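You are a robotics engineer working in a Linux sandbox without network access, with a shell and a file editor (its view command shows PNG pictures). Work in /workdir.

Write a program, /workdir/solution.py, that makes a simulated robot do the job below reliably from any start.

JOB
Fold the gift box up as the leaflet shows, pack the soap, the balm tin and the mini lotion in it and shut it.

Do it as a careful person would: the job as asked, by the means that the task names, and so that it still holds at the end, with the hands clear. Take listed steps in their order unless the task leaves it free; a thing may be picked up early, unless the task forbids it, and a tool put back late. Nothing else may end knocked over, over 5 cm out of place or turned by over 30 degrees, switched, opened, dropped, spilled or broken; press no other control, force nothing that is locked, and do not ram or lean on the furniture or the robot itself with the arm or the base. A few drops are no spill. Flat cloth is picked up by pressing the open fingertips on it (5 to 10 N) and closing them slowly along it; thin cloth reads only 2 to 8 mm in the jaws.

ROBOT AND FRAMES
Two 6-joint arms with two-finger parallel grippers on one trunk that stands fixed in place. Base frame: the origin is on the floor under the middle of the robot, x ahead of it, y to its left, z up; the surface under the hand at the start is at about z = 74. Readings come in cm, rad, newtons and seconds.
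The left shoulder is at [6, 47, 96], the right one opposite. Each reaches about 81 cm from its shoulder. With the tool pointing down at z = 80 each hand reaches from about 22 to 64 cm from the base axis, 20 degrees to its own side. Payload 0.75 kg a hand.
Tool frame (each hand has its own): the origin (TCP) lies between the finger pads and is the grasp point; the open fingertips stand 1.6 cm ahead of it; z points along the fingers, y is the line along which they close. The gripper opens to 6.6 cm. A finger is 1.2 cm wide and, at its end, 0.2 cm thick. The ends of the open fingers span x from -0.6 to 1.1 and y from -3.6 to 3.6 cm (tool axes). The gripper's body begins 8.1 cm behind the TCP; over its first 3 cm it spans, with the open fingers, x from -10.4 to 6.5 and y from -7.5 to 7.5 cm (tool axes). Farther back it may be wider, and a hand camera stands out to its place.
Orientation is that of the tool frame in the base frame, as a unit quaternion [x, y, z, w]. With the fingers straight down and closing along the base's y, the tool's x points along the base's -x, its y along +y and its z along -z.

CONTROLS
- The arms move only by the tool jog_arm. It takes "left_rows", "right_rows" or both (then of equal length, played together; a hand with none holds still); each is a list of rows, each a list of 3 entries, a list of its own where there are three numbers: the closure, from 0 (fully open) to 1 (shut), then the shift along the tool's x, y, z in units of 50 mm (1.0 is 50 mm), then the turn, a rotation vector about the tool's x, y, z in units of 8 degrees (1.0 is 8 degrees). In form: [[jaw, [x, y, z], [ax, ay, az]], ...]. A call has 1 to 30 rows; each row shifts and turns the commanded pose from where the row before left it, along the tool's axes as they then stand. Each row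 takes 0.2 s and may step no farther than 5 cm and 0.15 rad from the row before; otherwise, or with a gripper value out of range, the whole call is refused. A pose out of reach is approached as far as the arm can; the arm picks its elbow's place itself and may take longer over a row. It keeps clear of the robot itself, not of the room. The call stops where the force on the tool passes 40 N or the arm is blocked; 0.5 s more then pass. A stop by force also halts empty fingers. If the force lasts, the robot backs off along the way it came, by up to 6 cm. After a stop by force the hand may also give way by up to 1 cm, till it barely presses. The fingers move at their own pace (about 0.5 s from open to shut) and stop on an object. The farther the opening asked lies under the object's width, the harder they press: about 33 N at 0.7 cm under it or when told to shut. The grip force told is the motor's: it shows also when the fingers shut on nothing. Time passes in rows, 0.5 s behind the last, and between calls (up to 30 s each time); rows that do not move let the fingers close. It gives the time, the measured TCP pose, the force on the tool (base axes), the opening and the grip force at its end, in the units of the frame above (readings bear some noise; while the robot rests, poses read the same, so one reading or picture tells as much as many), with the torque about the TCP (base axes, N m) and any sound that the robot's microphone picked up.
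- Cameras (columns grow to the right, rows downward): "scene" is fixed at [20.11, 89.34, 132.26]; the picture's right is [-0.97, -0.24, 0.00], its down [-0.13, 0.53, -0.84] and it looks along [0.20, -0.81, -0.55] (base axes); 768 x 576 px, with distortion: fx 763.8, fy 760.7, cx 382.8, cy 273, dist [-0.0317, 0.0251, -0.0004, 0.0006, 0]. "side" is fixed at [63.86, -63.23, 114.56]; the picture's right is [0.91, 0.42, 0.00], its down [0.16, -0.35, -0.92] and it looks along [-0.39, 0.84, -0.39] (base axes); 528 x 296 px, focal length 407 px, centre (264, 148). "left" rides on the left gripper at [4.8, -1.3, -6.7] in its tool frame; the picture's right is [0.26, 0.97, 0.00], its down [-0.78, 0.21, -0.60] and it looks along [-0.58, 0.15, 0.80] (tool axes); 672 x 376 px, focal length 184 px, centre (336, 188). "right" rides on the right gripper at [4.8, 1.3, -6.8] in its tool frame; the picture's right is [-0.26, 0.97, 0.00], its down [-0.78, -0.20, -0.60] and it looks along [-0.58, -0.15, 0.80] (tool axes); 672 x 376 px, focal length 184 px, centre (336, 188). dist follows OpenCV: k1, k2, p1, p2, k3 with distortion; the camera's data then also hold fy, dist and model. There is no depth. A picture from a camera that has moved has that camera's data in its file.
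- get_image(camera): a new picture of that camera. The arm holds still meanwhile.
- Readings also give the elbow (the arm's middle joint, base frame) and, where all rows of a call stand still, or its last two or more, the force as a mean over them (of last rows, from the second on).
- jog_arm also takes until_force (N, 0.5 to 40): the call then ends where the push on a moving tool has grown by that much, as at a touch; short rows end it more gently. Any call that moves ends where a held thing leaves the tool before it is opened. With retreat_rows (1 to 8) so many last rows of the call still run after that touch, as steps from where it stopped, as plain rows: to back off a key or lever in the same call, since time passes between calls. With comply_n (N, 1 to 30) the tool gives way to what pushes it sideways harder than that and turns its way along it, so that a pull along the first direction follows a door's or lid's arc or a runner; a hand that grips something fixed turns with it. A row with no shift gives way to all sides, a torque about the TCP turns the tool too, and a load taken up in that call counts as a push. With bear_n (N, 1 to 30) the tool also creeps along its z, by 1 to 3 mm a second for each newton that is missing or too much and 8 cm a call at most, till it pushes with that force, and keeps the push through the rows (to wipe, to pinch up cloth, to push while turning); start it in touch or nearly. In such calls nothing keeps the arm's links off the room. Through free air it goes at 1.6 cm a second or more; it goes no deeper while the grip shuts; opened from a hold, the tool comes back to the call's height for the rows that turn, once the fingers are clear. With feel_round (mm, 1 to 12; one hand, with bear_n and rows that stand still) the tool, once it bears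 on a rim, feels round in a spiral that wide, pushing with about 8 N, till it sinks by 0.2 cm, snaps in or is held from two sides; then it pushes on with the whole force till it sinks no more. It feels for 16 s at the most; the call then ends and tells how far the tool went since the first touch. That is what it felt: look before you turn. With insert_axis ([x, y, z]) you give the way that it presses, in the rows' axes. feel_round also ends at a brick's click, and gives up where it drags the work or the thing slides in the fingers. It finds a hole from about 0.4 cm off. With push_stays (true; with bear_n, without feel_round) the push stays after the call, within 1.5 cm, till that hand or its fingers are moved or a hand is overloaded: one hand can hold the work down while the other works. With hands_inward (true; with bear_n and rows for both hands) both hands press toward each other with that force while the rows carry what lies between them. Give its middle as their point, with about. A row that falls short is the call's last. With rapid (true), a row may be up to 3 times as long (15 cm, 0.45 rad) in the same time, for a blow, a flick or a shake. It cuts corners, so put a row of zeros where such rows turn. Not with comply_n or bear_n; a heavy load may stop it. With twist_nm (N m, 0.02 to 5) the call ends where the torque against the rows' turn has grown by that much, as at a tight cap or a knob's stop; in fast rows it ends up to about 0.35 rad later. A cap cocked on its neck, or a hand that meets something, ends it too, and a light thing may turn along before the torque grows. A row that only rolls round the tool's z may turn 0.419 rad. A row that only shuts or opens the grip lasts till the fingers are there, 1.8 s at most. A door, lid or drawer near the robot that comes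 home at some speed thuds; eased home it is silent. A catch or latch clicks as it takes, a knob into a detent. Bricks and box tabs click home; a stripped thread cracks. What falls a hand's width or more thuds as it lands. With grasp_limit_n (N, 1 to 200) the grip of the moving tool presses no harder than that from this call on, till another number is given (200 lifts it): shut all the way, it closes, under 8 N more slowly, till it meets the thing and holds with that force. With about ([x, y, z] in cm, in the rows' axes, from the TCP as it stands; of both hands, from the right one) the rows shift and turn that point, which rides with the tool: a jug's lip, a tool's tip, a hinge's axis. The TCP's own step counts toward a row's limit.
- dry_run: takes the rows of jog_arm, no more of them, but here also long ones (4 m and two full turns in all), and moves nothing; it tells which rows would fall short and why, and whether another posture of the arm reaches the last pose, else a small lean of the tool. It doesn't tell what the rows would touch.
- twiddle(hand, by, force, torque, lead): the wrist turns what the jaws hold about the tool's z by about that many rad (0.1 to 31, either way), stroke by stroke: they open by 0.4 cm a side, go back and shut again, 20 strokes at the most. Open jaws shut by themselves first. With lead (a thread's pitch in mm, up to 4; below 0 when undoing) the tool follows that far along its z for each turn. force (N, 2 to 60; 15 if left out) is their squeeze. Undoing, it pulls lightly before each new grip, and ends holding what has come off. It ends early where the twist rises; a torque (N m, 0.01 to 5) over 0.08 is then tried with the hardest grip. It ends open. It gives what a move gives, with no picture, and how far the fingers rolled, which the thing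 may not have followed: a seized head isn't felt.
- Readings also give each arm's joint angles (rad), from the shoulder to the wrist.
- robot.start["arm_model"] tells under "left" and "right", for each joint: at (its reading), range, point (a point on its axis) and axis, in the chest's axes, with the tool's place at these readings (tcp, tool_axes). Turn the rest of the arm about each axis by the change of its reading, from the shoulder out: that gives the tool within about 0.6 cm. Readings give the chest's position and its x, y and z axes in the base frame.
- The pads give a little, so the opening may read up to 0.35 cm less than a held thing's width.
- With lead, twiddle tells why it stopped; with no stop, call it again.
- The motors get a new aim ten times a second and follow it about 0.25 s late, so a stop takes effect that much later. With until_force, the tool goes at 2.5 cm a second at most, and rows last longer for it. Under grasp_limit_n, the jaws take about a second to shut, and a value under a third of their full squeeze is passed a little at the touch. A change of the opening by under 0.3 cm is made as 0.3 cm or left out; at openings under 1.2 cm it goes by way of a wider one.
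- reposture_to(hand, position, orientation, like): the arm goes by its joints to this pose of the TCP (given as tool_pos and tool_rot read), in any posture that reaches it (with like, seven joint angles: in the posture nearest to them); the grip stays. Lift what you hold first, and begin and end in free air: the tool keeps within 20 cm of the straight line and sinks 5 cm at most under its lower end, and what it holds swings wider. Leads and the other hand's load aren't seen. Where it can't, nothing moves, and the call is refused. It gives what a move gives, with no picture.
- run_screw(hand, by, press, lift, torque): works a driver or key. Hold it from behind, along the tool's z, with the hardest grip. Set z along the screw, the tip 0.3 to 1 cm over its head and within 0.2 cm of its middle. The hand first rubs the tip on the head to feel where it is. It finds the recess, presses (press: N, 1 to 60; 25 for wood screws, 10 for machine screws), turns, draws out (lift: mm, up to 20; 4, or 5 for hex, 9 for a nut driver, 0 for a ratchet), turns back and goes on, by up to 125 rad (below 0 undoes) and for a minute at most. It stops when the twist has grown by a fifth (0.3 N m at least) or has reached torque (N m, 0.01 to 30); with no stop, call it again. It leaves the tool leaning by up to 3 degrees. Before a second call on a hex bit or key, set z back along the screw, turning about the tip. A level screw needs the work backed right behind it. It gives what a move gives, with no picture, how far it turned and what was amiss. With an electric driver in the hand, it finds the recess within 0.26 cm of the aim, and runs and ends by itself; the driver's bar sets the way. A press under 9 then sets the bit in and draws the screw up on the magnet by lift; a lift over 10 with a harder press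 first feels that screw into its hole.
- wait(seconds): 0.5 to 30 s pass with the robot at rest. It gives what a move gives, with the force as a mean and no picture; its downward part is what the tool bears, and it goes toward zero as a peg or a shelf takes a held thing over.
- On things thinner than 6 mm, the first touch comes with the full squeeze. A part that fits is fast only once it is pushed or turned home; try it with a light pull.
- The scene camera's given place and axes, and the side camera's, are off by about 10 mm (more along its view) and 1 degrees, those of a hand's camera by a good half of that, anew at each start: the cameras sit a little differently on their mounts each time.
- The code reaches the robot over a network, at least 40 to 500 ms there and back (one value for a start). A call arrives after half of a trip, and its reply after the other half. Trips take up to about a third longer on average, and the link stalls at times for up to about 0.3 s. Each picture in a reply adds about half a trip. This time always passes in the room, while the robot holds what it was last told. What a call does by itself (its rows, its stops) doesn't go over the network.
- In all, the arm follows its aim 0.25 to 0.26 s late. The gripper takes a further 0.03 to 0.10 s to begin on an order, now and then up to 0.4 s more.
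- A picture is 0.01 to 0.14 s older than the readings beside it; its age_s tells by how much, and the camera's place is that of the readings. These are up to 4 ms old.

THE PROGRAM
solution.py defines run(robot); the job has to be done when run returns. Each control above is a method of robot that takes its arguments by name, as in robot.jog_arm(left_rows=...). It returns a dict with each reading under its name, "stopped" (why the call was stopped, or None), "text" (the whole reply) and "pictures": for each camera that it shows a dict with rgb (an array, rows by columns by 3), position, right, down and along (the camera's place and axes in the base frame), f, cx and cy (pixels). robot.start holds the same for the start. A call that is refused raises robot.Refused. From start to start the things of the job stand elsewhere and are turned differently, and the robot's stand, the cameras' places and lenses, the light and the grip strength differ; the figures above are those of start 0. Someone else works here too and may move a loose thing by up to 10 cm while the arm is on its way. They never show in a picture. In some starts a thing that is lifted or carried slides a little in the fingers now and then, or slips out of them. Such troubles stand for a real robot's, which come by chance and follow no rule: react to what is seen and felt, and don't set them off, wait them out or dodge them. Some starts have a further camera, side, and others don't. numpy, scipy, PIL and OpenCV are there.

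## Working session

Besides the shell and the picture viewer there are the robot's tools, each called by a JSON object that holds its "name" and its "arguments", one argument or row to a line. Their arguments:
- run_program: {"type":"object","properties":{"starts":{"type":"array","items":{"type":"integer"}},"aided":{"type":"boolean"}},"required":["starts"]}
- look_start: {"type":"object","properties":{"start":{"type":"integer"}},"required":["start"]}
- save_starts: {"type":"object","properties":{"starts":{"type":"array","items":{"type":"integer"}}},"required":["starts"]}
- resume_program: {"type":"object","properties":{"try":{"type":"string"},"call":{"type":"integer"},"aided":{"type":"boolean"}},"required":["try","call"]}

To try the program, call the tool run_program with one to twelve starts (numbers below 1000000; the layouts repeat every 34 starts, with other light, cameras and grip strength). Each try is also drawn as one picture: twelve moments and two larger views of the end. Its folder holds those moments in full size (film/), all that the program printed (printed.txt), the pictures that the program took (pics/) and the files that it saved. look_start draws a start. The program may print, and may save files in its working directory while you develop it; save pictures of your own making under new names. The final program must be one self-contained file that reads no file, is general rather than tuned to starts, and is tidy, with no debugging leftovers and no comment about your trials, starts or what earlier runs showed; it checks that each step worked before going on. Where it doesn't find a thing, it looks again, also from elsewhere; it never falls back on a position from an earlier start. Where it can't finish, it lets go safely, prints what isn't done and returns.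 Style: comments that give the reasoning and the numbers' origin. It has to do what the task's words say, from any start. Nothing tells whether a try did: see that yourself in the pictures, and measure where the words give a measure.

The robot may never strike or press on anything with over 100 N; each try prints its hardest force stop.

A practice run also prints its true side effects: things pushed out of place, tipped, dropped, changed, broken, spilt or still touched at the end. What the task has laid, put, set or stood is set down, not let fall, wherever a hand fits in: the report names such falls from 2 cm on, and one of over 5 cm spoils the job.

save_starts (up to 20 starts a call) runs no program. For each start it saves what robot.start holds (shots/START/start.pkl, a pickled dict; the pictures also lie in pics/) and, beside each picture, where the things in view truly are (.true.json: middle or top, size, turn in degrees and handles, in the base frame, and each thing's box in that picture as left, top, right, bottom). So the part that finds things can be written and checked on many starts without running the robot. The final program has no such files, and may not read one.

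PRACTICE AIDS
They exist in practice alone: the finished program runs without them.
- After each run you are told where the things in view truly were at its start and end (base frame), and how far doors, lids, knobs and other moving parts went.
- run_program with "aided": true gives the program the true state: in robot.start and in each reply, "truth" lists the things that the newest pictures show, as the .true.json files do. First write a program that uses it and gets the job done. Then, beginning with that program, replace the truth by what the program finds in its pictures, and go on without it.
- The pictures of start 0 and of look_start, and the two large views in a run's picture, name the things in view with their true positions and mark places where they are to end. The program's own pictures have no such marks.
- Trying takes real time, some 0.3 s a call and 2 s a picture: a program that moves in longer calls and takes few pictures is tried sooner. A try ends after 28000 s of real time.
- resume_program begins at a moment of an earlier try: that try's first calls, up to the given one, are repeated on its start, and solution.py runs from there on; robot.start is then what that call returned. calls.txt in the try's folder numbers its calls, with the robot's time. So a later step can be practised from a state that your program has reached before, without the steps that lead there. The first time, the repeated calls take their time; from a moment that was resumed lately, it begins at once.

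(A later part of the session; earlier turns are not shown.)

```bash
cd /workdir; cat src/5_job.py
```

```text
# ---------------------------------------------------------------------------------------- packing and shutting

class Job(Folder):
    # Side by side, each with its length along X. They leave room for a finger beside each, and keep 1 cm from the
    # side walls and the front wall, where the wings and the flap come down.
    PLACES = {'soap': (-3.2, -1.4), 'tin': (4.4, -1.4), 'lotion': (0.5, 3.7)}
    STAND = (39, 17.5, 15)          # the box's place and heading, which leave bare table before it
    RELAY = V(35, 1.5, TABLE)       # where the hands pass things on if it is free: before the box, in reach of both
    GRIP = 0.7      # height of the fingertips over what a thing lies on
    # For things at the end of the reach, the mildest first: the hand's lean along the thing and across it, and a
    # skew of the jaws, which turn the thing as they shut.
    GRIPS = sorted(itertools.product(range(-40, 41, 8), range(-12, 13, 6), range(-36, 37, 12)),
                   key=lambda grip: np.abs(grip) @ (1, 3, 1.5))

    def sweep(self, arm, y, leans):
        """Pictures of the table round y. The fingers leave only a strip of the view free, so the hand pans outward."""
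        self.up(arm, 21)
        for outward in leans:
            arm.travel(V(38, y, 95), lean(-outward, 0, -EX), TIP, OPEN)
            self.go(settle=True)
            yield self.picture(arm.hand)

    def views(self, point):
        """Pictures of one place from both hands, each leaning toward its shoulder, and from the scene camera."""
        cams = []
        for arm, other, leans in ((self.left, self.right, (5, 30)), (self.right, self.left, (15, 35))):
            self.park(other, 19)
            way = unit((SHOULDER[arm.hand] - point) * (1, 1, 0))
            for R in (frame(-EZ * cosd(angle) - way * sind(angle), way) for angle in leans):
                if arm.reaches(point - 23 * R[:, 2], R):
                    self.up(arm, 19)
                    arm.travel(point - 23 * R[:, 2], R, TIP, OPEN)
                    self.go(settle=True)
                    cams.append(self.picture(arm.hand))
        self.park(self.right)
        return cams + [self.picture('scene')]

    def read_labels(self, name):
        """The point under a thing that lies label up, and its heading, looked for from place to place; or None."""
        for arm, y in ((self.right, -8), (self.left, 14), (self.right, -28), (self.left, 34)):
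            self.park(self.left if arm is self.right else self.right)
            for cam in self.sweep(arm, y, (20, 0, 38)):
                if found := find_lying(cam, name, V(44, y), 26):
                    return found
            if found := find_lying(self.picture('scene'), name, V(44, 0), 40):
                return found
        return None

    def search(self, name, places):
        """A thing's middle and axes, however it lies, where it shows best of these places; or None."""
        sure = 0.25 if name == 'tin' else 0.6       # see find_body
        best = (0.6 * sure,)
        for point in (V(x, y, TABLE) for x, y in places):
            body = find_body(self.views(point), name, self.world.poses(self.world.x), point, 10)
            best = max(best, body, key=lambda body: body[0])
            if best[0] > sure:
                break
        return best[1:] or None

    def locate(self, name):
        """The point under a thing and its heading. One that stands on edge is first laid flat."""
        for _ in range(5):
            body = name in self.last_known and self.search(name, [self.last_known.pop(name)[:2]])
            if not body and (found := self.read_labels(name)):
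                return found
            body = body or self.search(name, itertools.product((34, 49), (17, 0, -17, 34)))
            if not body:
                raise Stuck(f'the {name} is not to be seen')
            middle, axes = body
            if abs(axes[2, 2]) > cosd(45):      # let go at that slant, it falls flat by itself
                under = V(*middle[:2], max(TABLE, middle[2] - GOODS[name][0][2] / 2))
                return under, math.degrees(math.atan2(axes[1, 0], axes[0, 0]))
            self.shove(name, middle, axes, 2)
        raise Stuck(f'the {name} does not lie flat')

    def inside(self, point, margin=0):
        x, y, _ = self.local(point)
        return abs(x) < HALF_X + margin and abs(y) < HALF_Y + margin

    def leeway(self, point, way):
        """How far it is from a point to a wall, going this way: 9 at most. Between its ears the back is open."""
        steps = np.arange(0, 9, 0.1)
        x, y, _ = self.local(point + steps[:, None] * way).T
        hollow = (abs(x) < 8.5) & (y > -6.15) & ((y < 6.4) | (abs(x) < 2.6))
        return steps[(abs(x) < 8.8) & (y > -7.05) & (y < 6.7) & ~hollow].min(initial=9)

    def hemmed_in(self, name, under, R):
        """Whether a wall is in the way of the open fingers, whose outer faces slope by 23 degrees."""
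        need = GOODS[name][0][1] / 2 + 0.4 + math.tan(math.radians(23)) * max(0, TABLE + FRONT - 1.3 - under[2])
        return any(self.leeway(under + x * R[:, 0], y * R[:, 1]) < need for x in (-0.9, 0.9) for y in (-1, 1))

    def shove(self, name, middle, axes, k):
        """Push a thing along its axis k, by its upper edge, so that it comes off a wall or falls flat."""
        way = unit(axes[:, k] * (1, 1, 0))
        way = max(way, -way, key=lambda w: self.leeway(middle, w) + 0.01 * w @ (self.RELAY - middle))
        body = skin(name)[0] @ axes.T
        depth, top = -(body @ way).min(), middle[2] + body[:, 2].max()
        gap = self.leeway(middle, -way) - depth
        if gap >= 2:                                # the shut fingers push, their leading face upright
            opening, leans, behind, sink, push = 0, (-15, 0), depth + 0.9, 1.1, 3
        elif top > TABLE + 4.4:                     # as high as the wall: a finger on its top draws it over
            opening, leans, behind, sink, push = 0, (0, -15), -0.4, 0, 3.5
        elif gap > 0.9 and self.inside(middle):     # a push would take the box along, so the jaws spread the gap
            opening, leans, behind, sink, push = 0, (20, 10), depth + gap - 0.5, 0.9, 1
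        else:                                       # astride the wall, one finger wedges down between the two
            opening, leans, behind, sink, push = OPEN, (8, 0, -10), depth + gap, 1.3, 3
        start = V(*middle[:2], top - sink) - behind * way
        stances = [(arm, frame(-EZ * cosd(angle) - way * sind(angle), side * np.cross(EZ, way)))
                   for angle in leans for arm in self.arms for side in (1, -1)]
        arm, R = next(((arm, R) for arm, R in stances
                       if all(arm.reaches(start + (along - opening / 2) * way, R) for along in (0, push))),
                      (self.right, self.B @ self.reaching(self.right, self.local(start))))
        self.park(self.right if arm is self.left else self.left)
        above = V(*start[:2], max(top + 0.5, TABLE + 4.2))      # if it can, the finger meets the wall from the side
        self.over(arm, self.local(above + 0.5 * way), self.B.T @ R, TIP + EY * np.sign(R[:, 1] @ way) * opening / 2,
                  opening, 12)
        self.to(arm, self.local(above), n=2)
        self.to(arm, self.local(start), force=-3 * EZ, step=0.6)
        self.to(arm, self.local(start + push * way), force=-3 * EZ, opening=opening or 2 * (push == 1), n=6)
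        self.up(arm, 10)
        self.go()
        self.last_known[name] = middle + 3 * way
        self.look_at_lid()

    def turn_lengthwise(self, name, under, yaw):
        """Far out, the hand has to lean, and can then grip only what points toward the shoulder.

        A fingertip pushes the thing's farther end outward; it pivots a fifth of its length short of its middle.
        """
        arm, (length, width, _) = self.right, GOODS[name][0]
        outward, along = unit((under - SHOULDER['right']) * (1, 1, 0)), rz(yaw) @ EX
        along *= np.sign(along @ outward)
        sense = np.sign(np.cross(along, outward)[2])
        lever = (0.7 * length - 1) * along - (width / 2 + 1) * rz(90 * sense) @ along + 0.8 * EZ
        path = [self.local(under - 0.2 * length * along + rz(sense * angle) @ lever) for angle in range(0, 51, 10)]
        path = [(point, R) for point in path for R in [self.reaching(arm, point)]
                if arm.reaches(self.base(point), self.B @ R)]
        if name == 'tin' or along @ outward > cosd(25) or len(path) < 3:
            raise Stuck(f'the {name} is out of reach')
        self.over(arm, *path[0], lowest_tip(path[0][1]), 0)
        for pose in (*path[1:], path[-2]):
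            self.to(arm, *pose, n=2)
        self.up(arm)
        self.go()

    def lies_packed(self, name, under, yaw):
        """On the floor, and clear of where the wings and the flap come down."""
        length, width, _ = GOODS[name][0]
        c, s = abs(cosd(yaw - self.world.yaw)), abs(sind(yaw - self.world.yaw))
        half = V(length, width) / 2 if name == 'tin' else V(length * c + width * s, length * s + width * c) / 2
        middle = self.local(under)[:2]
        return under[2] < TABLE + 1 and all(middle - half > (-7.9, -5.4)) and all(middle + half < (7.9, 6.8))

    def bare_spot(self):
        """Bare table that both hands reach, with as much room round it as a thing and the open fingers need."""
        cams = [self.picture('scene'), *self.sweep(self.right, -2, (0, 20))]
        views = [top_view(cam, cam['tone'], V(38, 0, TABLE), 22, 0.5) for cam in cams]
        bare = np.any([is_table(cv2.blur(tone, (3, 3))) for tone, _ in views], 0)
        room, cells = cv2.distanceTransform(bare.astype(np.uint8), cv2.DIST_L2, 5) * 0.5, views[0][1]
        left, right = (np.linalg.norm((cells - shoulder)[..., :2], axis=2) for shoulder in SHOULDER.values())
        far = (left > 57) | (right > 62)        # the left hand has to stand upright there
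        score = np.minimum(room, 6) - 0.05 * np.linalg.norm(cells - self.RELAY, axis=2) - 9 * (far | (cells[..., 0] < 30))
        return cells.reshape(-1, 3)[score.argmax()]

    def plan(self, arm, name, under, yaw, goal):
        """The most upright grip that reaches both the thing and the goal: the hand's orientation at each, or None."""
        def reaches(point, R):
            return arm.reaches(point + self.GRIP * EZ, R) and arm.reaches(point + 7 * EZ, R)

        def bearing(point):
            return math.degrees(math.atan2(*(point - SHOULDER[arm.hand])[1::-1]))

        def twist(point, R):
            return abs(arm.solve(point + self.GRIP * EZ, R)[5])

        into_box = goal[2] > TABLE
        for along, across, skew in self.GRIPS[:1] if into_box else self.GRIPS:
            if (GOODS[name][0][1] + 1.2 * abs(sind(skew))) / cosd(skew) > OPEN - 1:
                continue
            pairs = []
            for heading in range(0, 360, 30) if name == 'tin' else (yaw, yaw + 180):
                pick = rz(heading + skew) @ rot(EX, across) @ rot(EY, along) @ DOWN
                puts = ([self.B @ DOWN, self.B @ rz(180) @ DOWN] if into_box
                        else [rz(bearing(goal) - bearing(under)) @ pick])
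                pairs += [(pick, put) for put in puts if reaches(under, pick) and reaches(goal, put)]
            if pairs:
                return min(pairs, key=lambda pair: (self.hemmed_in(name, under, pair[0]),
                                                    twist(under, pair[0]) + twist(goal, pair[1])))
        return None

    def hover(self, arm, name, under, R):
        """Go over a thing and look at it from close by."""
        self.over(arm, self.local(under + 6.2 * EZ), self.B.T @ R, TIP, OPEN)
        return self.spot(self.picture(arm.hand), name, under)

    def spot(self, cam, name, under):
        """Find a thing that lies flat where it is expected, by its label or else by its colours; or near by."""
        found = find_good(cam, name, under, 1.2, 0.65)
        if not found:
            mean, middle, axes = find_body([cam], name, self.world.poses(self.world.x), under, 2, level=True)
            if mean > 0.4:
                found = V(*middle[:2], under[2]), math.degrees(math.atan2(axes[1, 0], axes[0, 0]))
        found = found or find_lying(cam, name, under, 12)
        if found:
            self.last_known[name] = found[0]
        return found

    def lift_to(self, arm, point, R, height):
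        self.up(arm, height)
        arm.travel(V(*point[:2], TABLE + height), R, pace=0.5)
        self.go(settle=True)

    def lower(self, arm, point, R):
        self.over(arm, point, R, TIP, None, 0)
        if self.at(arm, measured=True)[2] > point[2] + 1:
            raise Bumped('something is in the way')

    def set_down(self, arm, point, R):
        self.lower(arm, point + 0.5 * EZ, R)
        self.to(arm, point, force=-2 * EZ)
        self.go()
        self.to(arm, opening=arm.width + 0.9, n=3)
        self.up(arm, 10)
        self.go()

    def check_box(self):
        """The box is still where it was."""
        was = self.origin
        self.world.moved(1, 3)
        seen = self.world.explain([self.picture('scene'), self.picture('left')], {}, False)
        self.origin, self.B = self.world.box()
        if not seen or norm(self.origin - was) > 1.5:
            raise Bumped('the box has moved')

    @staticmethod
    def check_grip(arm, name):
        if not -0.7 < arm.width - GOODS[name][0][1] < 1.2:
            raise Bumped(f'the {name} is not in the hand')

    def grasp(self, arm, name, point, R):
        """Take a thing across its width. Tells whether the fingers got down beside it."""
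        if self.inside(point, 4):       # there is little room
            self.to(arm, opening=GOODS[name][0][1] + 0.9, n=2)
        try:
            self.lower(arm, self.local(point), self.B.T @ R)
        except Bumped:
            self.let_go()
            return False
        self.to(arm, opening=0, n=4)
        self.go()
        self.check_grip(arm, name)
        return True

    def carry(self, arm, name, under, yaw, goal, pick, put):
        """Pick a thing up and set it down at goal; after a mishap, where it came from. Tells whether it went."""
        grip = EZ * max(self.GRIP, 0.2 + abs(pick[2, 1]) * OPEN / 2 + abs(pick[2, 0]) * 0.6)
        if not self.grasp(arm, name, under + grip, pick):
            self.shove(name, under + EZ * GOODS[name][0][2] / 2, rz(yaw), 0)
            return False
        # Gently and low, in case it slips out: 1.2 cm over the walls, or over the other things.
        height = self.local(under + grip)[2] + (6.2 if self.inside(under) or self.inside(goal) else 3.5)
        try:
            self.lift_to(arm, goal, put, height)
            self.check_grip(arm, name)
            self.set_down(arm, self.local(goal + grip), self.B.T @ put)
        except Bumped:
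            if arm.opening == 0 and arm.width > 2:
                arm.restart(arm.sent)
                self.lift_to(arm, under, pick, height)
                self.set_down(arm, self.local(under + grip), self.B.T @ pick)
            raise
        finally:
            self.last_known[name] = self.base(self.at(arm, measured=True))
        return True

    def advance(self, name, found):
        """Bring a thing one stage on. Gives where it is then seen, and whether it was set down in the box.

        Only the right hand reaches the board and only the left one stands upright over the box, so they relay.
        """
        left, right = self.arms
        goal = self.base((*self.PLACES[name], CARD))
        arm = left if self.plan(left, name, *found, goal) else right
        self.park(right if arm is left else left)
        if arm is right:
            goal = self.bare_spot()
        for _ in range(3):
            was, plan = found[0], self.plan(arm, name, *found, goal)
            if not plan:
                if arm is right:
                    self.turn_lengthwise(name, *found)
                return self.spot(self.picture(arm.hand), name, was), False
            if self.hemmed_in(name, was, plan[0]):
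                self.shove(name, was + EZ * GOODS[name][0][2] / 2, self.B if name == 'tin' else rz(found[1]), 1)
                return None, False
            found = self.hover(arm, name, was, plan[0])
            if not found:
                break
            plan = self.plan(arm, name, *found, goal)
            if plan and norm((found[0] - was)[:2]) < 1.5:
                if arm is left:
                    self.check_box()
                if not self.carry(arm, name, *found, goal, *plan):
                    return None, False
                if arm is left:
                    self.check_box()
                return self.spot(self.picture(arm.hand), name, goal), arm is left
        return found, False

    def pack_good(self, name):
        found = None
        for _ in range(12):
            try:
                self.stand_box(*self.STAND)
                found, boxed = self.advance(name, found or self.locate(name))
                if boxed and found and self.lies_packed(name, *found):
                    return
            except Bumped:
                found = None
                self.let_go()
                self.look_at_lid()

    def pack(self):
        """All three are looked at in the end; if one isn't in, those that lie off their places are packed anew."""
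        astray = list(GOODS)
        for _ in range(3):
            for name in astray:
                self.pack_good(name)
            self.up(self.left)
            self.left.travel(self.base((0, 2, 14)), self.B @ rz(90) @ DOWN, TIP, OPEN)
            self.go(settle=True)
            cam = self.picture('left')
            found = {name: self.spot(cam, name, self.base((*self.PLACES[name], CARD))) for name in GOODS}
            missing = [name for name in GOODS if not (found[name] and self.lies_packed(name, *found[name]))]
            if not missing:
                return
            astray = [name for name in GOODS
                      if name in missing or norm(self.local(found[name][0])[:2] - self.PLACES[name]) > 1]
        raise Stuck(f'the {missing[0]} is not in the box')

    # ---- shutting. Angles are the lid's against the table: 0 is wide open, 180 shut.

    @staticmethod
    def on_lid(angle, radius, gap=0):
        """A point over the lid's outside. The back wall rises with the lid till it meets its ears, at 87."""
        return (V(0, HALF_Y, CARD / 2) + rot(EX, min(angle, 87)) @ EY * BACK
                + rot(EX, angle) @ V(0, radius, -CARD / 2 - gap))

    def push_lid(self, angle, start=45, back=0, n=2):
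        """The left hand's front finger on the lid, ever nearer its crease, which leaves room for the right hand."""
        radius = np.interp(angle, (50, 145), (11.5, 5.3))
        R = rot(EX, -np.interp(angle, (50, 90, 150, 168), (52, 44, 44, 38))) @ DOWN
        force = rot(EX, angle) @ EZ * np.interp(angle - start, (0, 45), (0, 20)) / radius - EY * back
        self.to(self.left, self.on_lid(angle, radius), R, TIP - EY * np.sign(R[1, 1]) * 3.5, force, n=n)

    def push_flap(self, lid, heading, force, gap=0, n=2):
        """The right fingertip on the flap, as far out as the front wall lets it.

        It pushes toward the lid's crease, so that the lid is neither drawn shut nor open.
        """
        edge, Q = self.on_lid(lid, LID, -CARD / 2), rot(EX, heading)
        point = edge + Q @ V(0, min(2.9, edge[2] - 6.3), -CARD / 2 - gap)
        self.to(self.right, point, tip=TIP - EX * np.interp(heading, (215, 235), (0, 0.6)),
                force=force * unit(self.on_lid(lid, 0) - point), n=n)

    LID_HAND = lean(-10, -45)       # the right hand, leaning out of the lid's way

    def lower_lid(self):
        """The left hand brings the lid over till the wings dip in, while the right one holds the box back."""
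        left, right = self.arms
        (hinge, along, normal), start = self.lid(), self.lid_angle()
        R = rot(EX, -52) @ DOWN
        self.over(left, hinge + 16 * along - 2.6 * normal, R, TIP - EY * np.sign(R[1, 1]) * 3.5, OPEN, 21)
        self.to(left, hinge + 11.5 * along - 2.1 * normal)
        self.go(settle=True)
        self.over(right, (0, -6.55, 5.8), self.LID_HAND, lowest_tip(self.LID_HAND), 0)
        self.to(right, (0, -6.55, 4.95), force=-18 * EZ)
        self.go()
        for angle in np.linspace(start, 144, 13):
            self.push_lid(angle, start)
            self.to(right, force=(0, np.interp(angle, (45, 90, 120, 144), (1, 5, 5, 1)), -18), n=2)
        self.go()
        self.to(right)
        self.to(right, (0, -10, 7), n=3)
        self.go()

    def tuck_flap(self, start):
        """The flap rests too far out to clear the front wall, so it is held past square while the lid goes down.

        The left hand's rear finger then stands behind the back wall and takes the push.
        """
        left, right = self.arms
        heading = start + self.world.angle('flap')
        self.push_lid(start, n=5)
        self.to(right, (0, -11, 11))
        self.go(settle=True)
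        self.push_flap(start, heading, 0, gap=1.2, n=None)
        self.go(settle=True)
        for share in np.linspace(0, 1, 6):
            self.push_flap(start, heading + (262 - heading) * share, 7 * share)
            self.push_lid(start, back=4 * share)
        self.go()
        for angle in np.linspace(start, 166, 5)[1:]:        # at 163 the flap's edge passes the wall's top
            self.push_flap(angle, np.interp(angle, (150, 162), (262, 270)), 8, n=3)
            self.push_lid(angle, back=5, n=3)
        self.go()
        self.to(right, (0, -8, 8))
        self.push_lid(166, n=3)
        self.to(right, (0, -7.5, 10))
        self.to(right, self.on_lid(166, 11.3, 1.2), tip=lowest_tip(self.LID_HAND))
        self.go()
        self.to(right, self.on_lid(166, 11.3))
        self.go()
        self.to(left, self.at(left) + (0, 1, 1.5), n=4)

    def press_lid(self):
        """Nothing stops the lid at the rim, so it is pressed only till it is level. Tells whether it got there."""
        right, level = self.right, self.on_lid(180, 11.5)
        for force in (1, 3, 5, 8):
            self.to(right, level, force=-force * EZ, n=6)
            self.go()
            above = self.at(right, measured=True)[2] - level[2]
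            if above < 0.35 or above > 2.8:     # so high, the flap stands on the wall
                break
        self.robot.wait(seconds=5)
        self.up(right, 12)
        self.up(self.left, 14)
        self.go()
        return above < 0.6

    def lid_angle(self):
        return self.world.angle('back_wall') + self.world.angle('lid')

    def shut(self):
        level = False

        def act():
            nonlocal level
            if self.lid_angle() < 90:
                self.stand_box(*self.STAND)
            level, start = False, self.lid_angle()
            self.doubts = {'back_wall': between(32, 88), 'lid': between(0, 96)}
            if start < 140:
                self.lower_lid()
            else:
                R = rot(EX, -40) @ DOWN
                self.over(self.left, self.on_lid(150, 5.3) + (0, 1, 1), R, TIP - EY * np.sign(R[1, 1]) * 3.5, OPEN, 14)
                self.over(self.right, (0, -11, 11), self.LID_HAND, TIP, 0, 11)
            self.tuck_flap(np.clip(start, 150, 163))
            level = self.press_lid()
            for crease, angle in (('back_wall', 87), ('lid', 92 if level else 77), ('flap', 88)):
                self.world.folded(crease, angle, 3)
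            self.park(self.right)
            self.look_at_lid()

        self.park(self.right)
        self.look_at_lid()
        # The finger tells that the lid got level, the pictures that it stayed: they show that to about 8 degrees.
        self.repeat('the lid is not shut', 4, lambda: level and self.lid_angle() > 169, act)

    def clear(self):
        self.park(self.left, 22)
        self.park(self.right)

    STEPS = ('survey', 'place_blank', 'raise_sides', 'fold_ears', 'crease_front', 'roll_front', 'raise_back',
             'fold_lid_tabs', 'pack', 'shut', 'clear')


def run(robot):
    job = Job(robot)
    for k, step in enumerate(job.STEPS):
        try:
            getattr(job, step)()
        except (Stuck, Bumped, robot.Refused) as trouble:
            job.let_go()
            print(f'Stopped: {trouble}. Not done: {", ".join(job.STEPS[k:])}.')
            return
    print('The box is folded, packed and shut.')
```

```bash
cd /workdir; cat dev/debug.py; cat dev/ls dev/sum dev/mk; ls runs/088_start210 | head -50
```

```text
# ================================================================ development only
import sys, pickle, base64
np.set_printoptions(precision=2, suppress=True, linewidth=200)
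_log = open('log.txt', 'w')
def log(*a): print(*a, file=_log, flush=True)
RESUME = None
D = dict(calls=0, T={}, t0=None, step=0, text='', t=0)
def _short(n): return 'gw' if n == 'far_wing' else ''.join(w[0] for w in n.split('_'))
_f = lambda v, d=1: ','.join(f'{x:.{d}f}' for x in v)
class Spy:
    def __init__(s, r): s.r, s.start, s.Refused = r, r.start, r.Refused; s.note(r.start)
    def note(s, r):
        D['t'] = r.get('t', D['t'])
        for t in D['T'].values(): t['old'] = 1
        for t in r.get('truth') or []:
            D['T'][t['name'].replace('gift box ', '').replace('right', 'far').replace('left', 'near').replace('lid wing', 'wing').replace('tuck ', '').replace('lid flap', 'flap').replace('balm ', '').replace('mini ', '').replace(' ', '_')] = dict(t)
    def __getattr__(s, n):
        def call(**k):
            r = getattr(s.r, n)(**k); D['calls'] += 1; s.note(r); D['last'] = r if n != 'get_image' else D.get('last')
            D['text'] += ' '.join(l for l in r['text'].split('\n') if l and not l.startswith(('t:', 't ', 'left_', 'right_', 'chest', 'left joints', 'right joints', 'stops so'))) if n != 'get_image' else ''
            return r
        return call
def _truth(j):
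    T = D['T']
    if 'gift_box' not in T: return ''
    b = T['gift_box']; e = V(*b['centre'][:2], b['yaw']) - V(*j.origin[:2], j.world.yaw)
    if D['t0'] is not None: e -= D['t0']
    return _f(e) + (f" T{b['tilt']}" if b['tilt'] else '') + ' ' + ' '.join(f"{_short(n)}={t['now']:.0f}" + '?' * t.get('old', 0) for n, t in sorted(T.items()) if 'now' in t and abs(t['now']) > 2.5)
def _who():
    f = sys._getframe(2); names = []
    while f and len(names) < 2:
        if f.f_code.co_name not in ('act', '<lambda>', '_go', '_look', '_repeat', 'repeat', 'fold'): names.append(f.f_code.co_name)
        f = f.f_back
    return '<'.join(names)
_go0, _look0, _repeat0, _fit0, _find0, _pg0 = Hands.go, Hands.look, Folder.repeat, World.fit, find_good, Job.pack_good
def _go(s, settle=False, **k):
    arms = [a for a in s.arms if a.rows]; who = _who(); goal = {a: a.meant for a in arms}; err = ''
    try: return _go0(s, settle, **k)
    except Bumped as e: err = f' BUMPED {e}'; raise
    finally:
        if arms and (err or D['text'] or settle and max(norm(a.pose(a.q)[0] - a.pose(goal[a])[0]) for a in arms) > 1.3 or not who.startswith(('over<', 'park', 'overlook', 'calibrate'))):
            out = f"#{D['calls']} {who}"
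            for a in arms:
                now = s.at(a, measured=True); p, R = a.pose(goal[a])
                out += f" {a.hand[0]} {_f(now)} e {_f(now - (p + R @ a.tip - s.origin) @ s.B)} F {_f(V(*D['last'][a.hand + '_contact_force']) @ s.B, 0)}" + (f" w{a.width:.2f}" if a.width < 6.4 else '') + (f" g{D['last'][a.hand + '_grip_force']:.0f}" if 0.5 < a.width < 1.5 else '')
            log(out, '|', _truth(s), D['text'][:300], err)
        D['text'] = ''
def _fit(w, cam, *a):
    ok = _fit0(w, cam, *a); D['fits'] = D.get('fits', '') + (cam['name'][0].upper() if ok else cam['name'][0] + '!'); return ok
_ex0 = World.explain
def _explain(w, cams, doubts, wide):
    pickle.dump(dict(x=w.x, P=w.P, mount=w.mount, doubts=doubts, wide=wide, T=D['T'], t0=D['t0'], cams=[{k: v for k, v in c.items() if k != 'tone'} for c in cams]), open(f"ex{D['calls']}.pkl", 'wb'))
    return _ex0(w, cams, doubts, wide)
World.explain = _explain
def _look(s, *a, **k):
    D['fits'] = ''
    try: _look0(s, *a, **k)
    finally:
        W = s.world; T = D['T']; bad = [f"{_short(n)}{W.angle(n) - T[n]['now']:+.0f}" for n in CREASES if n in T and not T[n].get('old') and abs(W.angle(n) - T[n]['now']) > 4]
        log(f"#{D['calls']} LOOK {D['fits']} at {_f((*s.origin[:2], W.yaw))}", ' '.join(f'{_short(n)}={W.angle(n):.0f}' for n in (s.doubts or CREASES) if isinstance(n, str) if s.doubts or abs(W.angle(n)) > 2.5), 'OFF ' + ' '.join(bad) if bad else '', '|', _truth(s))
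def _findgood(cam, name, around, span, *a):
    r = _find0(cam, name, around, span, *a); t = D['T'].get(name)
    if span < 2 or span > 2 and r is not None: log(f"#{D['calls']} FIND {name} {cam['name']} span {span} z {around[2]:.1f}", 'none' if r is None else f'{_f(r[0])} yaw {r[1]:.0f}', f"| {_f(V(*t['centre']) - V(*(D['t0'][:2] if D['t0'] is not None else (0, 0)), 0))} yaw {t['yaw']} T{t.get('tilt')}{'?' * t.get('old', 0)}" if t else '')
    return r
def _save(j, tag, more=None):
    W = j.world
    pickle.dump(dict(x=W.x, P=W.P, mount=W.mount, cal=W.calibrating, arms=[{k: v for k, v in a.__dict__.items() if k != 'world'} for a in j.arms], origin=j.origin, B=j.B,
                     pinch=j.pinching and j.pinching.hand, attrs={k: v for k, v in j.__dict__.items() if k not in ('robot', 'world', 'left', 'right', 'arms', 'pinching')}, D={k: v for k, v in D.items() if k != 'last'}, more=more), open(f"{tag}{D['calls']}.pkl", 'wb'))
def _repeat(s, what, tries, done, act):
    def act2(): _save(s, 'w'); log(f"-- #{D['calls']} t={D['t']:.0f} try: {what}"); return act()
    return _repeat0(s, what, tries, done, act2)
def _pg(s, name):
    if D.get('skip') and name != D['skip']: return
    D['skip'] = name; _save(s, 'w'); D['skip'] = None; log(f"-- #{D['calls']} t={D['t']:.0f} pack {name}"); return _pg0(s, name)
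_fb0 = find_body
def find_body(cams, name, poses, around, span, level=False):
    r = _fb0(cams, name, poses, around, span, level); t = D['T'].get(name)
    if t:
        pickle.dump(dict(cams=[{k: v for k, v in c.items() if k != 'tone'} for c in cams], T=t, t0=D['t0'], name=name, around=around, poses=poses, span=span, level=level), open(f"b{D['calls']}.pkl", 'wb'))
    log(f"#{D['calls']} BODY {name} n{len(cams)} sc {r[0]:.2f} {_f(r[1])} T{np.degrees(np.arccos(min(1, abs(r[2][2, 2])))):.0f}", f"| {_f(V(*t['centre']) - V(*D['t0'][:2], 0))} T{t['tilt']}{'?' * t.get('old', 0)}" if t else '')
    return r
_pic0 = Hands.picture
def _pic(s, name):
    cam = _pic0(s, name)
    if s.STEPS[D['step']] == 'pack': pickle.dump(dict(cam={k: v for k, v in cam.items() if k != 'tone'}, T={n: D['T'].get(n) for n in GOODS}, t0=D['t0']), open(f"g{D['calls']}.pkl", 'wb'))
    return cam
Hands.picture = _pic
Hands.go, Hands.look, Folder.repeat, World.fit, find_good, Job.pack_good = _go, _look, _repeat, _fit, _findgood, _pg
STOP = None
def run(robot):
    import traceback
    if RESUME:
        S = pickle.loads(base64.b64decode(RESUME)); D.update(S['D']); robot = Spy(robot)
        job = Job.__new__(Job); W = job.world = World.__new__(World); W.x, W.P, W.mount, W.calibrating = S['x'], S['P'], S['mount'], S['cal']
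        job.robot, job.origin, job.B = robot, S['origin'], S['B']; job.left, job.right = job.arms = [Arm.__new__(Arm), Arm.__new__(Arm)]
        for a, d in zip(job.arms, S['arms']): a.__dict__.update(d, world=W)
        job.clicks = 0; job.last_known = {}; job.__dict__.update(S['attrs']); job.pinching = S['pinch'] and getattr(job, S['pinch'])
    else:
        robot = Spy(robot); job = Job(robot)
    for k, step in list(enumerate(job.STEPS))[D['step']:]:
        if step == STOP: break
        D['step'] = k; _save(job, 'w'); log(f"== #{D['calls']} t={D['t']:.0f} {step}")
        try:
            getattr(job, step)()
            if step == 'survey':
                x = job.world.x
                if 'gift_box' in D['T']: D['t0'] = V(*D['T']['gift_box']['centre'][:2], 0) - V(*job.origin[:2], 0)
                log('cal', D['fits'], np.degrees(x[:6]).round(1), np.degrees(x[15:21]).round(1), D['t0'], _f((*job.origin[:2], job.world.yaw)))
        except (Stuck, Bumped, robot.Refused) as trouble:
            log('STOPPED', step, repr(trouble), [f'{f.name}:{f.lineno}' for f in traceback.extract_tb(trouble.__traceback__)][-4:]); job.let_go(); print('stopped at', step, trouble); return
    log('FINISHED', f"t={D['t']:.0f}", _truth(job)); print('finished')
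#!/bin/bash
# ls rundir [from-pattern] : short log
cat $1/log.txt | sed -E 's/(fbe|nbe|ffe|nfe|fs|ns)=-?[0-9]+\?? //g; s/(fw|gw|nw)=(8[6-9]|9[0-2])\?? //g; s/iw=(9[7-9]|10[0-2])\?? //; s/wt=(7[7-9]|8[0-2])\?? //' | sed -n "/${2:-==}/,/${3:-XXXX}/p" | cut -c1-${W:-190}
#!/bin/bash
# sum RUNPREFIX: what was not plain sailing
cd /workdir; for r in runs/$1*; do echo "## $r"; awk '/^-- /{k=$0; sub(/^-- #[0-9]+ t=[0-9]+ /,"",k); if(k==p)print substr($0,1,70); p=k} /^STOP|^FINI|BUMP|OFF|stopped in|thud|!.* at /{s=$0; sub(/\|.*(stopped in|heard|BUMP)/,"| &",s); if($0~/BUMP/){i=index($0,"BUMP"); print substr($0,1,60),substr($0,i,90)} else {sub(/ \|.*/,""); print substr($0,1,150)}}' $r/log.txt; done
#!/usr/bin/env python3
"""mk [final] [runs/X/wN.pkl] [stop=step] [extra.py]: build solution.py"""
import sys,glob,base64,os
os.chdir('/workdir'); s=''.join(open(f).read() for f in sorted(glob.glob('src/*.py')))
if 'final' not in sys.argv:
    s+=open('dev/debug.py').read()
    for a in sys.argv[1:]:
        if a.endswith('.pkl'): s=s.replace('RESUME = None','RESUME = %r'%base64.b64encode(open(a,'rb').read()).decode())
        if a.startswith('stop='): s=s.replace('STOP = None','STOP = %r'%a[5:])
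        if a.endswith('.py'): s+=open(a).read()
open('solution.py','w').write(s); os.chdir('/tmp'); exec(compile(s,'solution.py','exec'),{})
calls.txt
ex102.pkl
ex109.pkl
ex114.pkl
ex128.pkl
ex137.pkl
ex146.pkl
ex155.pkl
ex174.pkl
ex192.pkl
ex199.pkl
ex209.pkl
ex213.pkl
ex223.pkl
ex235.pkl
ex240.pkl
ex268.pkl
ex278.pkl
ex306.pkl
ex316.pkl
ex345.pkl
ex355.pkl
ex362.pkl
ex384.pkl
ex401.pkl
ex418.pkl
ex435.pkl
ex49.pkl
ex58.pkl
ex67.pkl
ex80.pkl
ex87.pkl
ex92.pkl
film
film.png
g239.pkl
g240.pkl
g243.pkl
g245.pkl
g247.pkl
g249.pkl
g252.pkl
g261.pkl
g266.pkl
g267.pkl
g268.pkl
g277.pkl
g278.pkl
g279.pkl
g282.pkl
```

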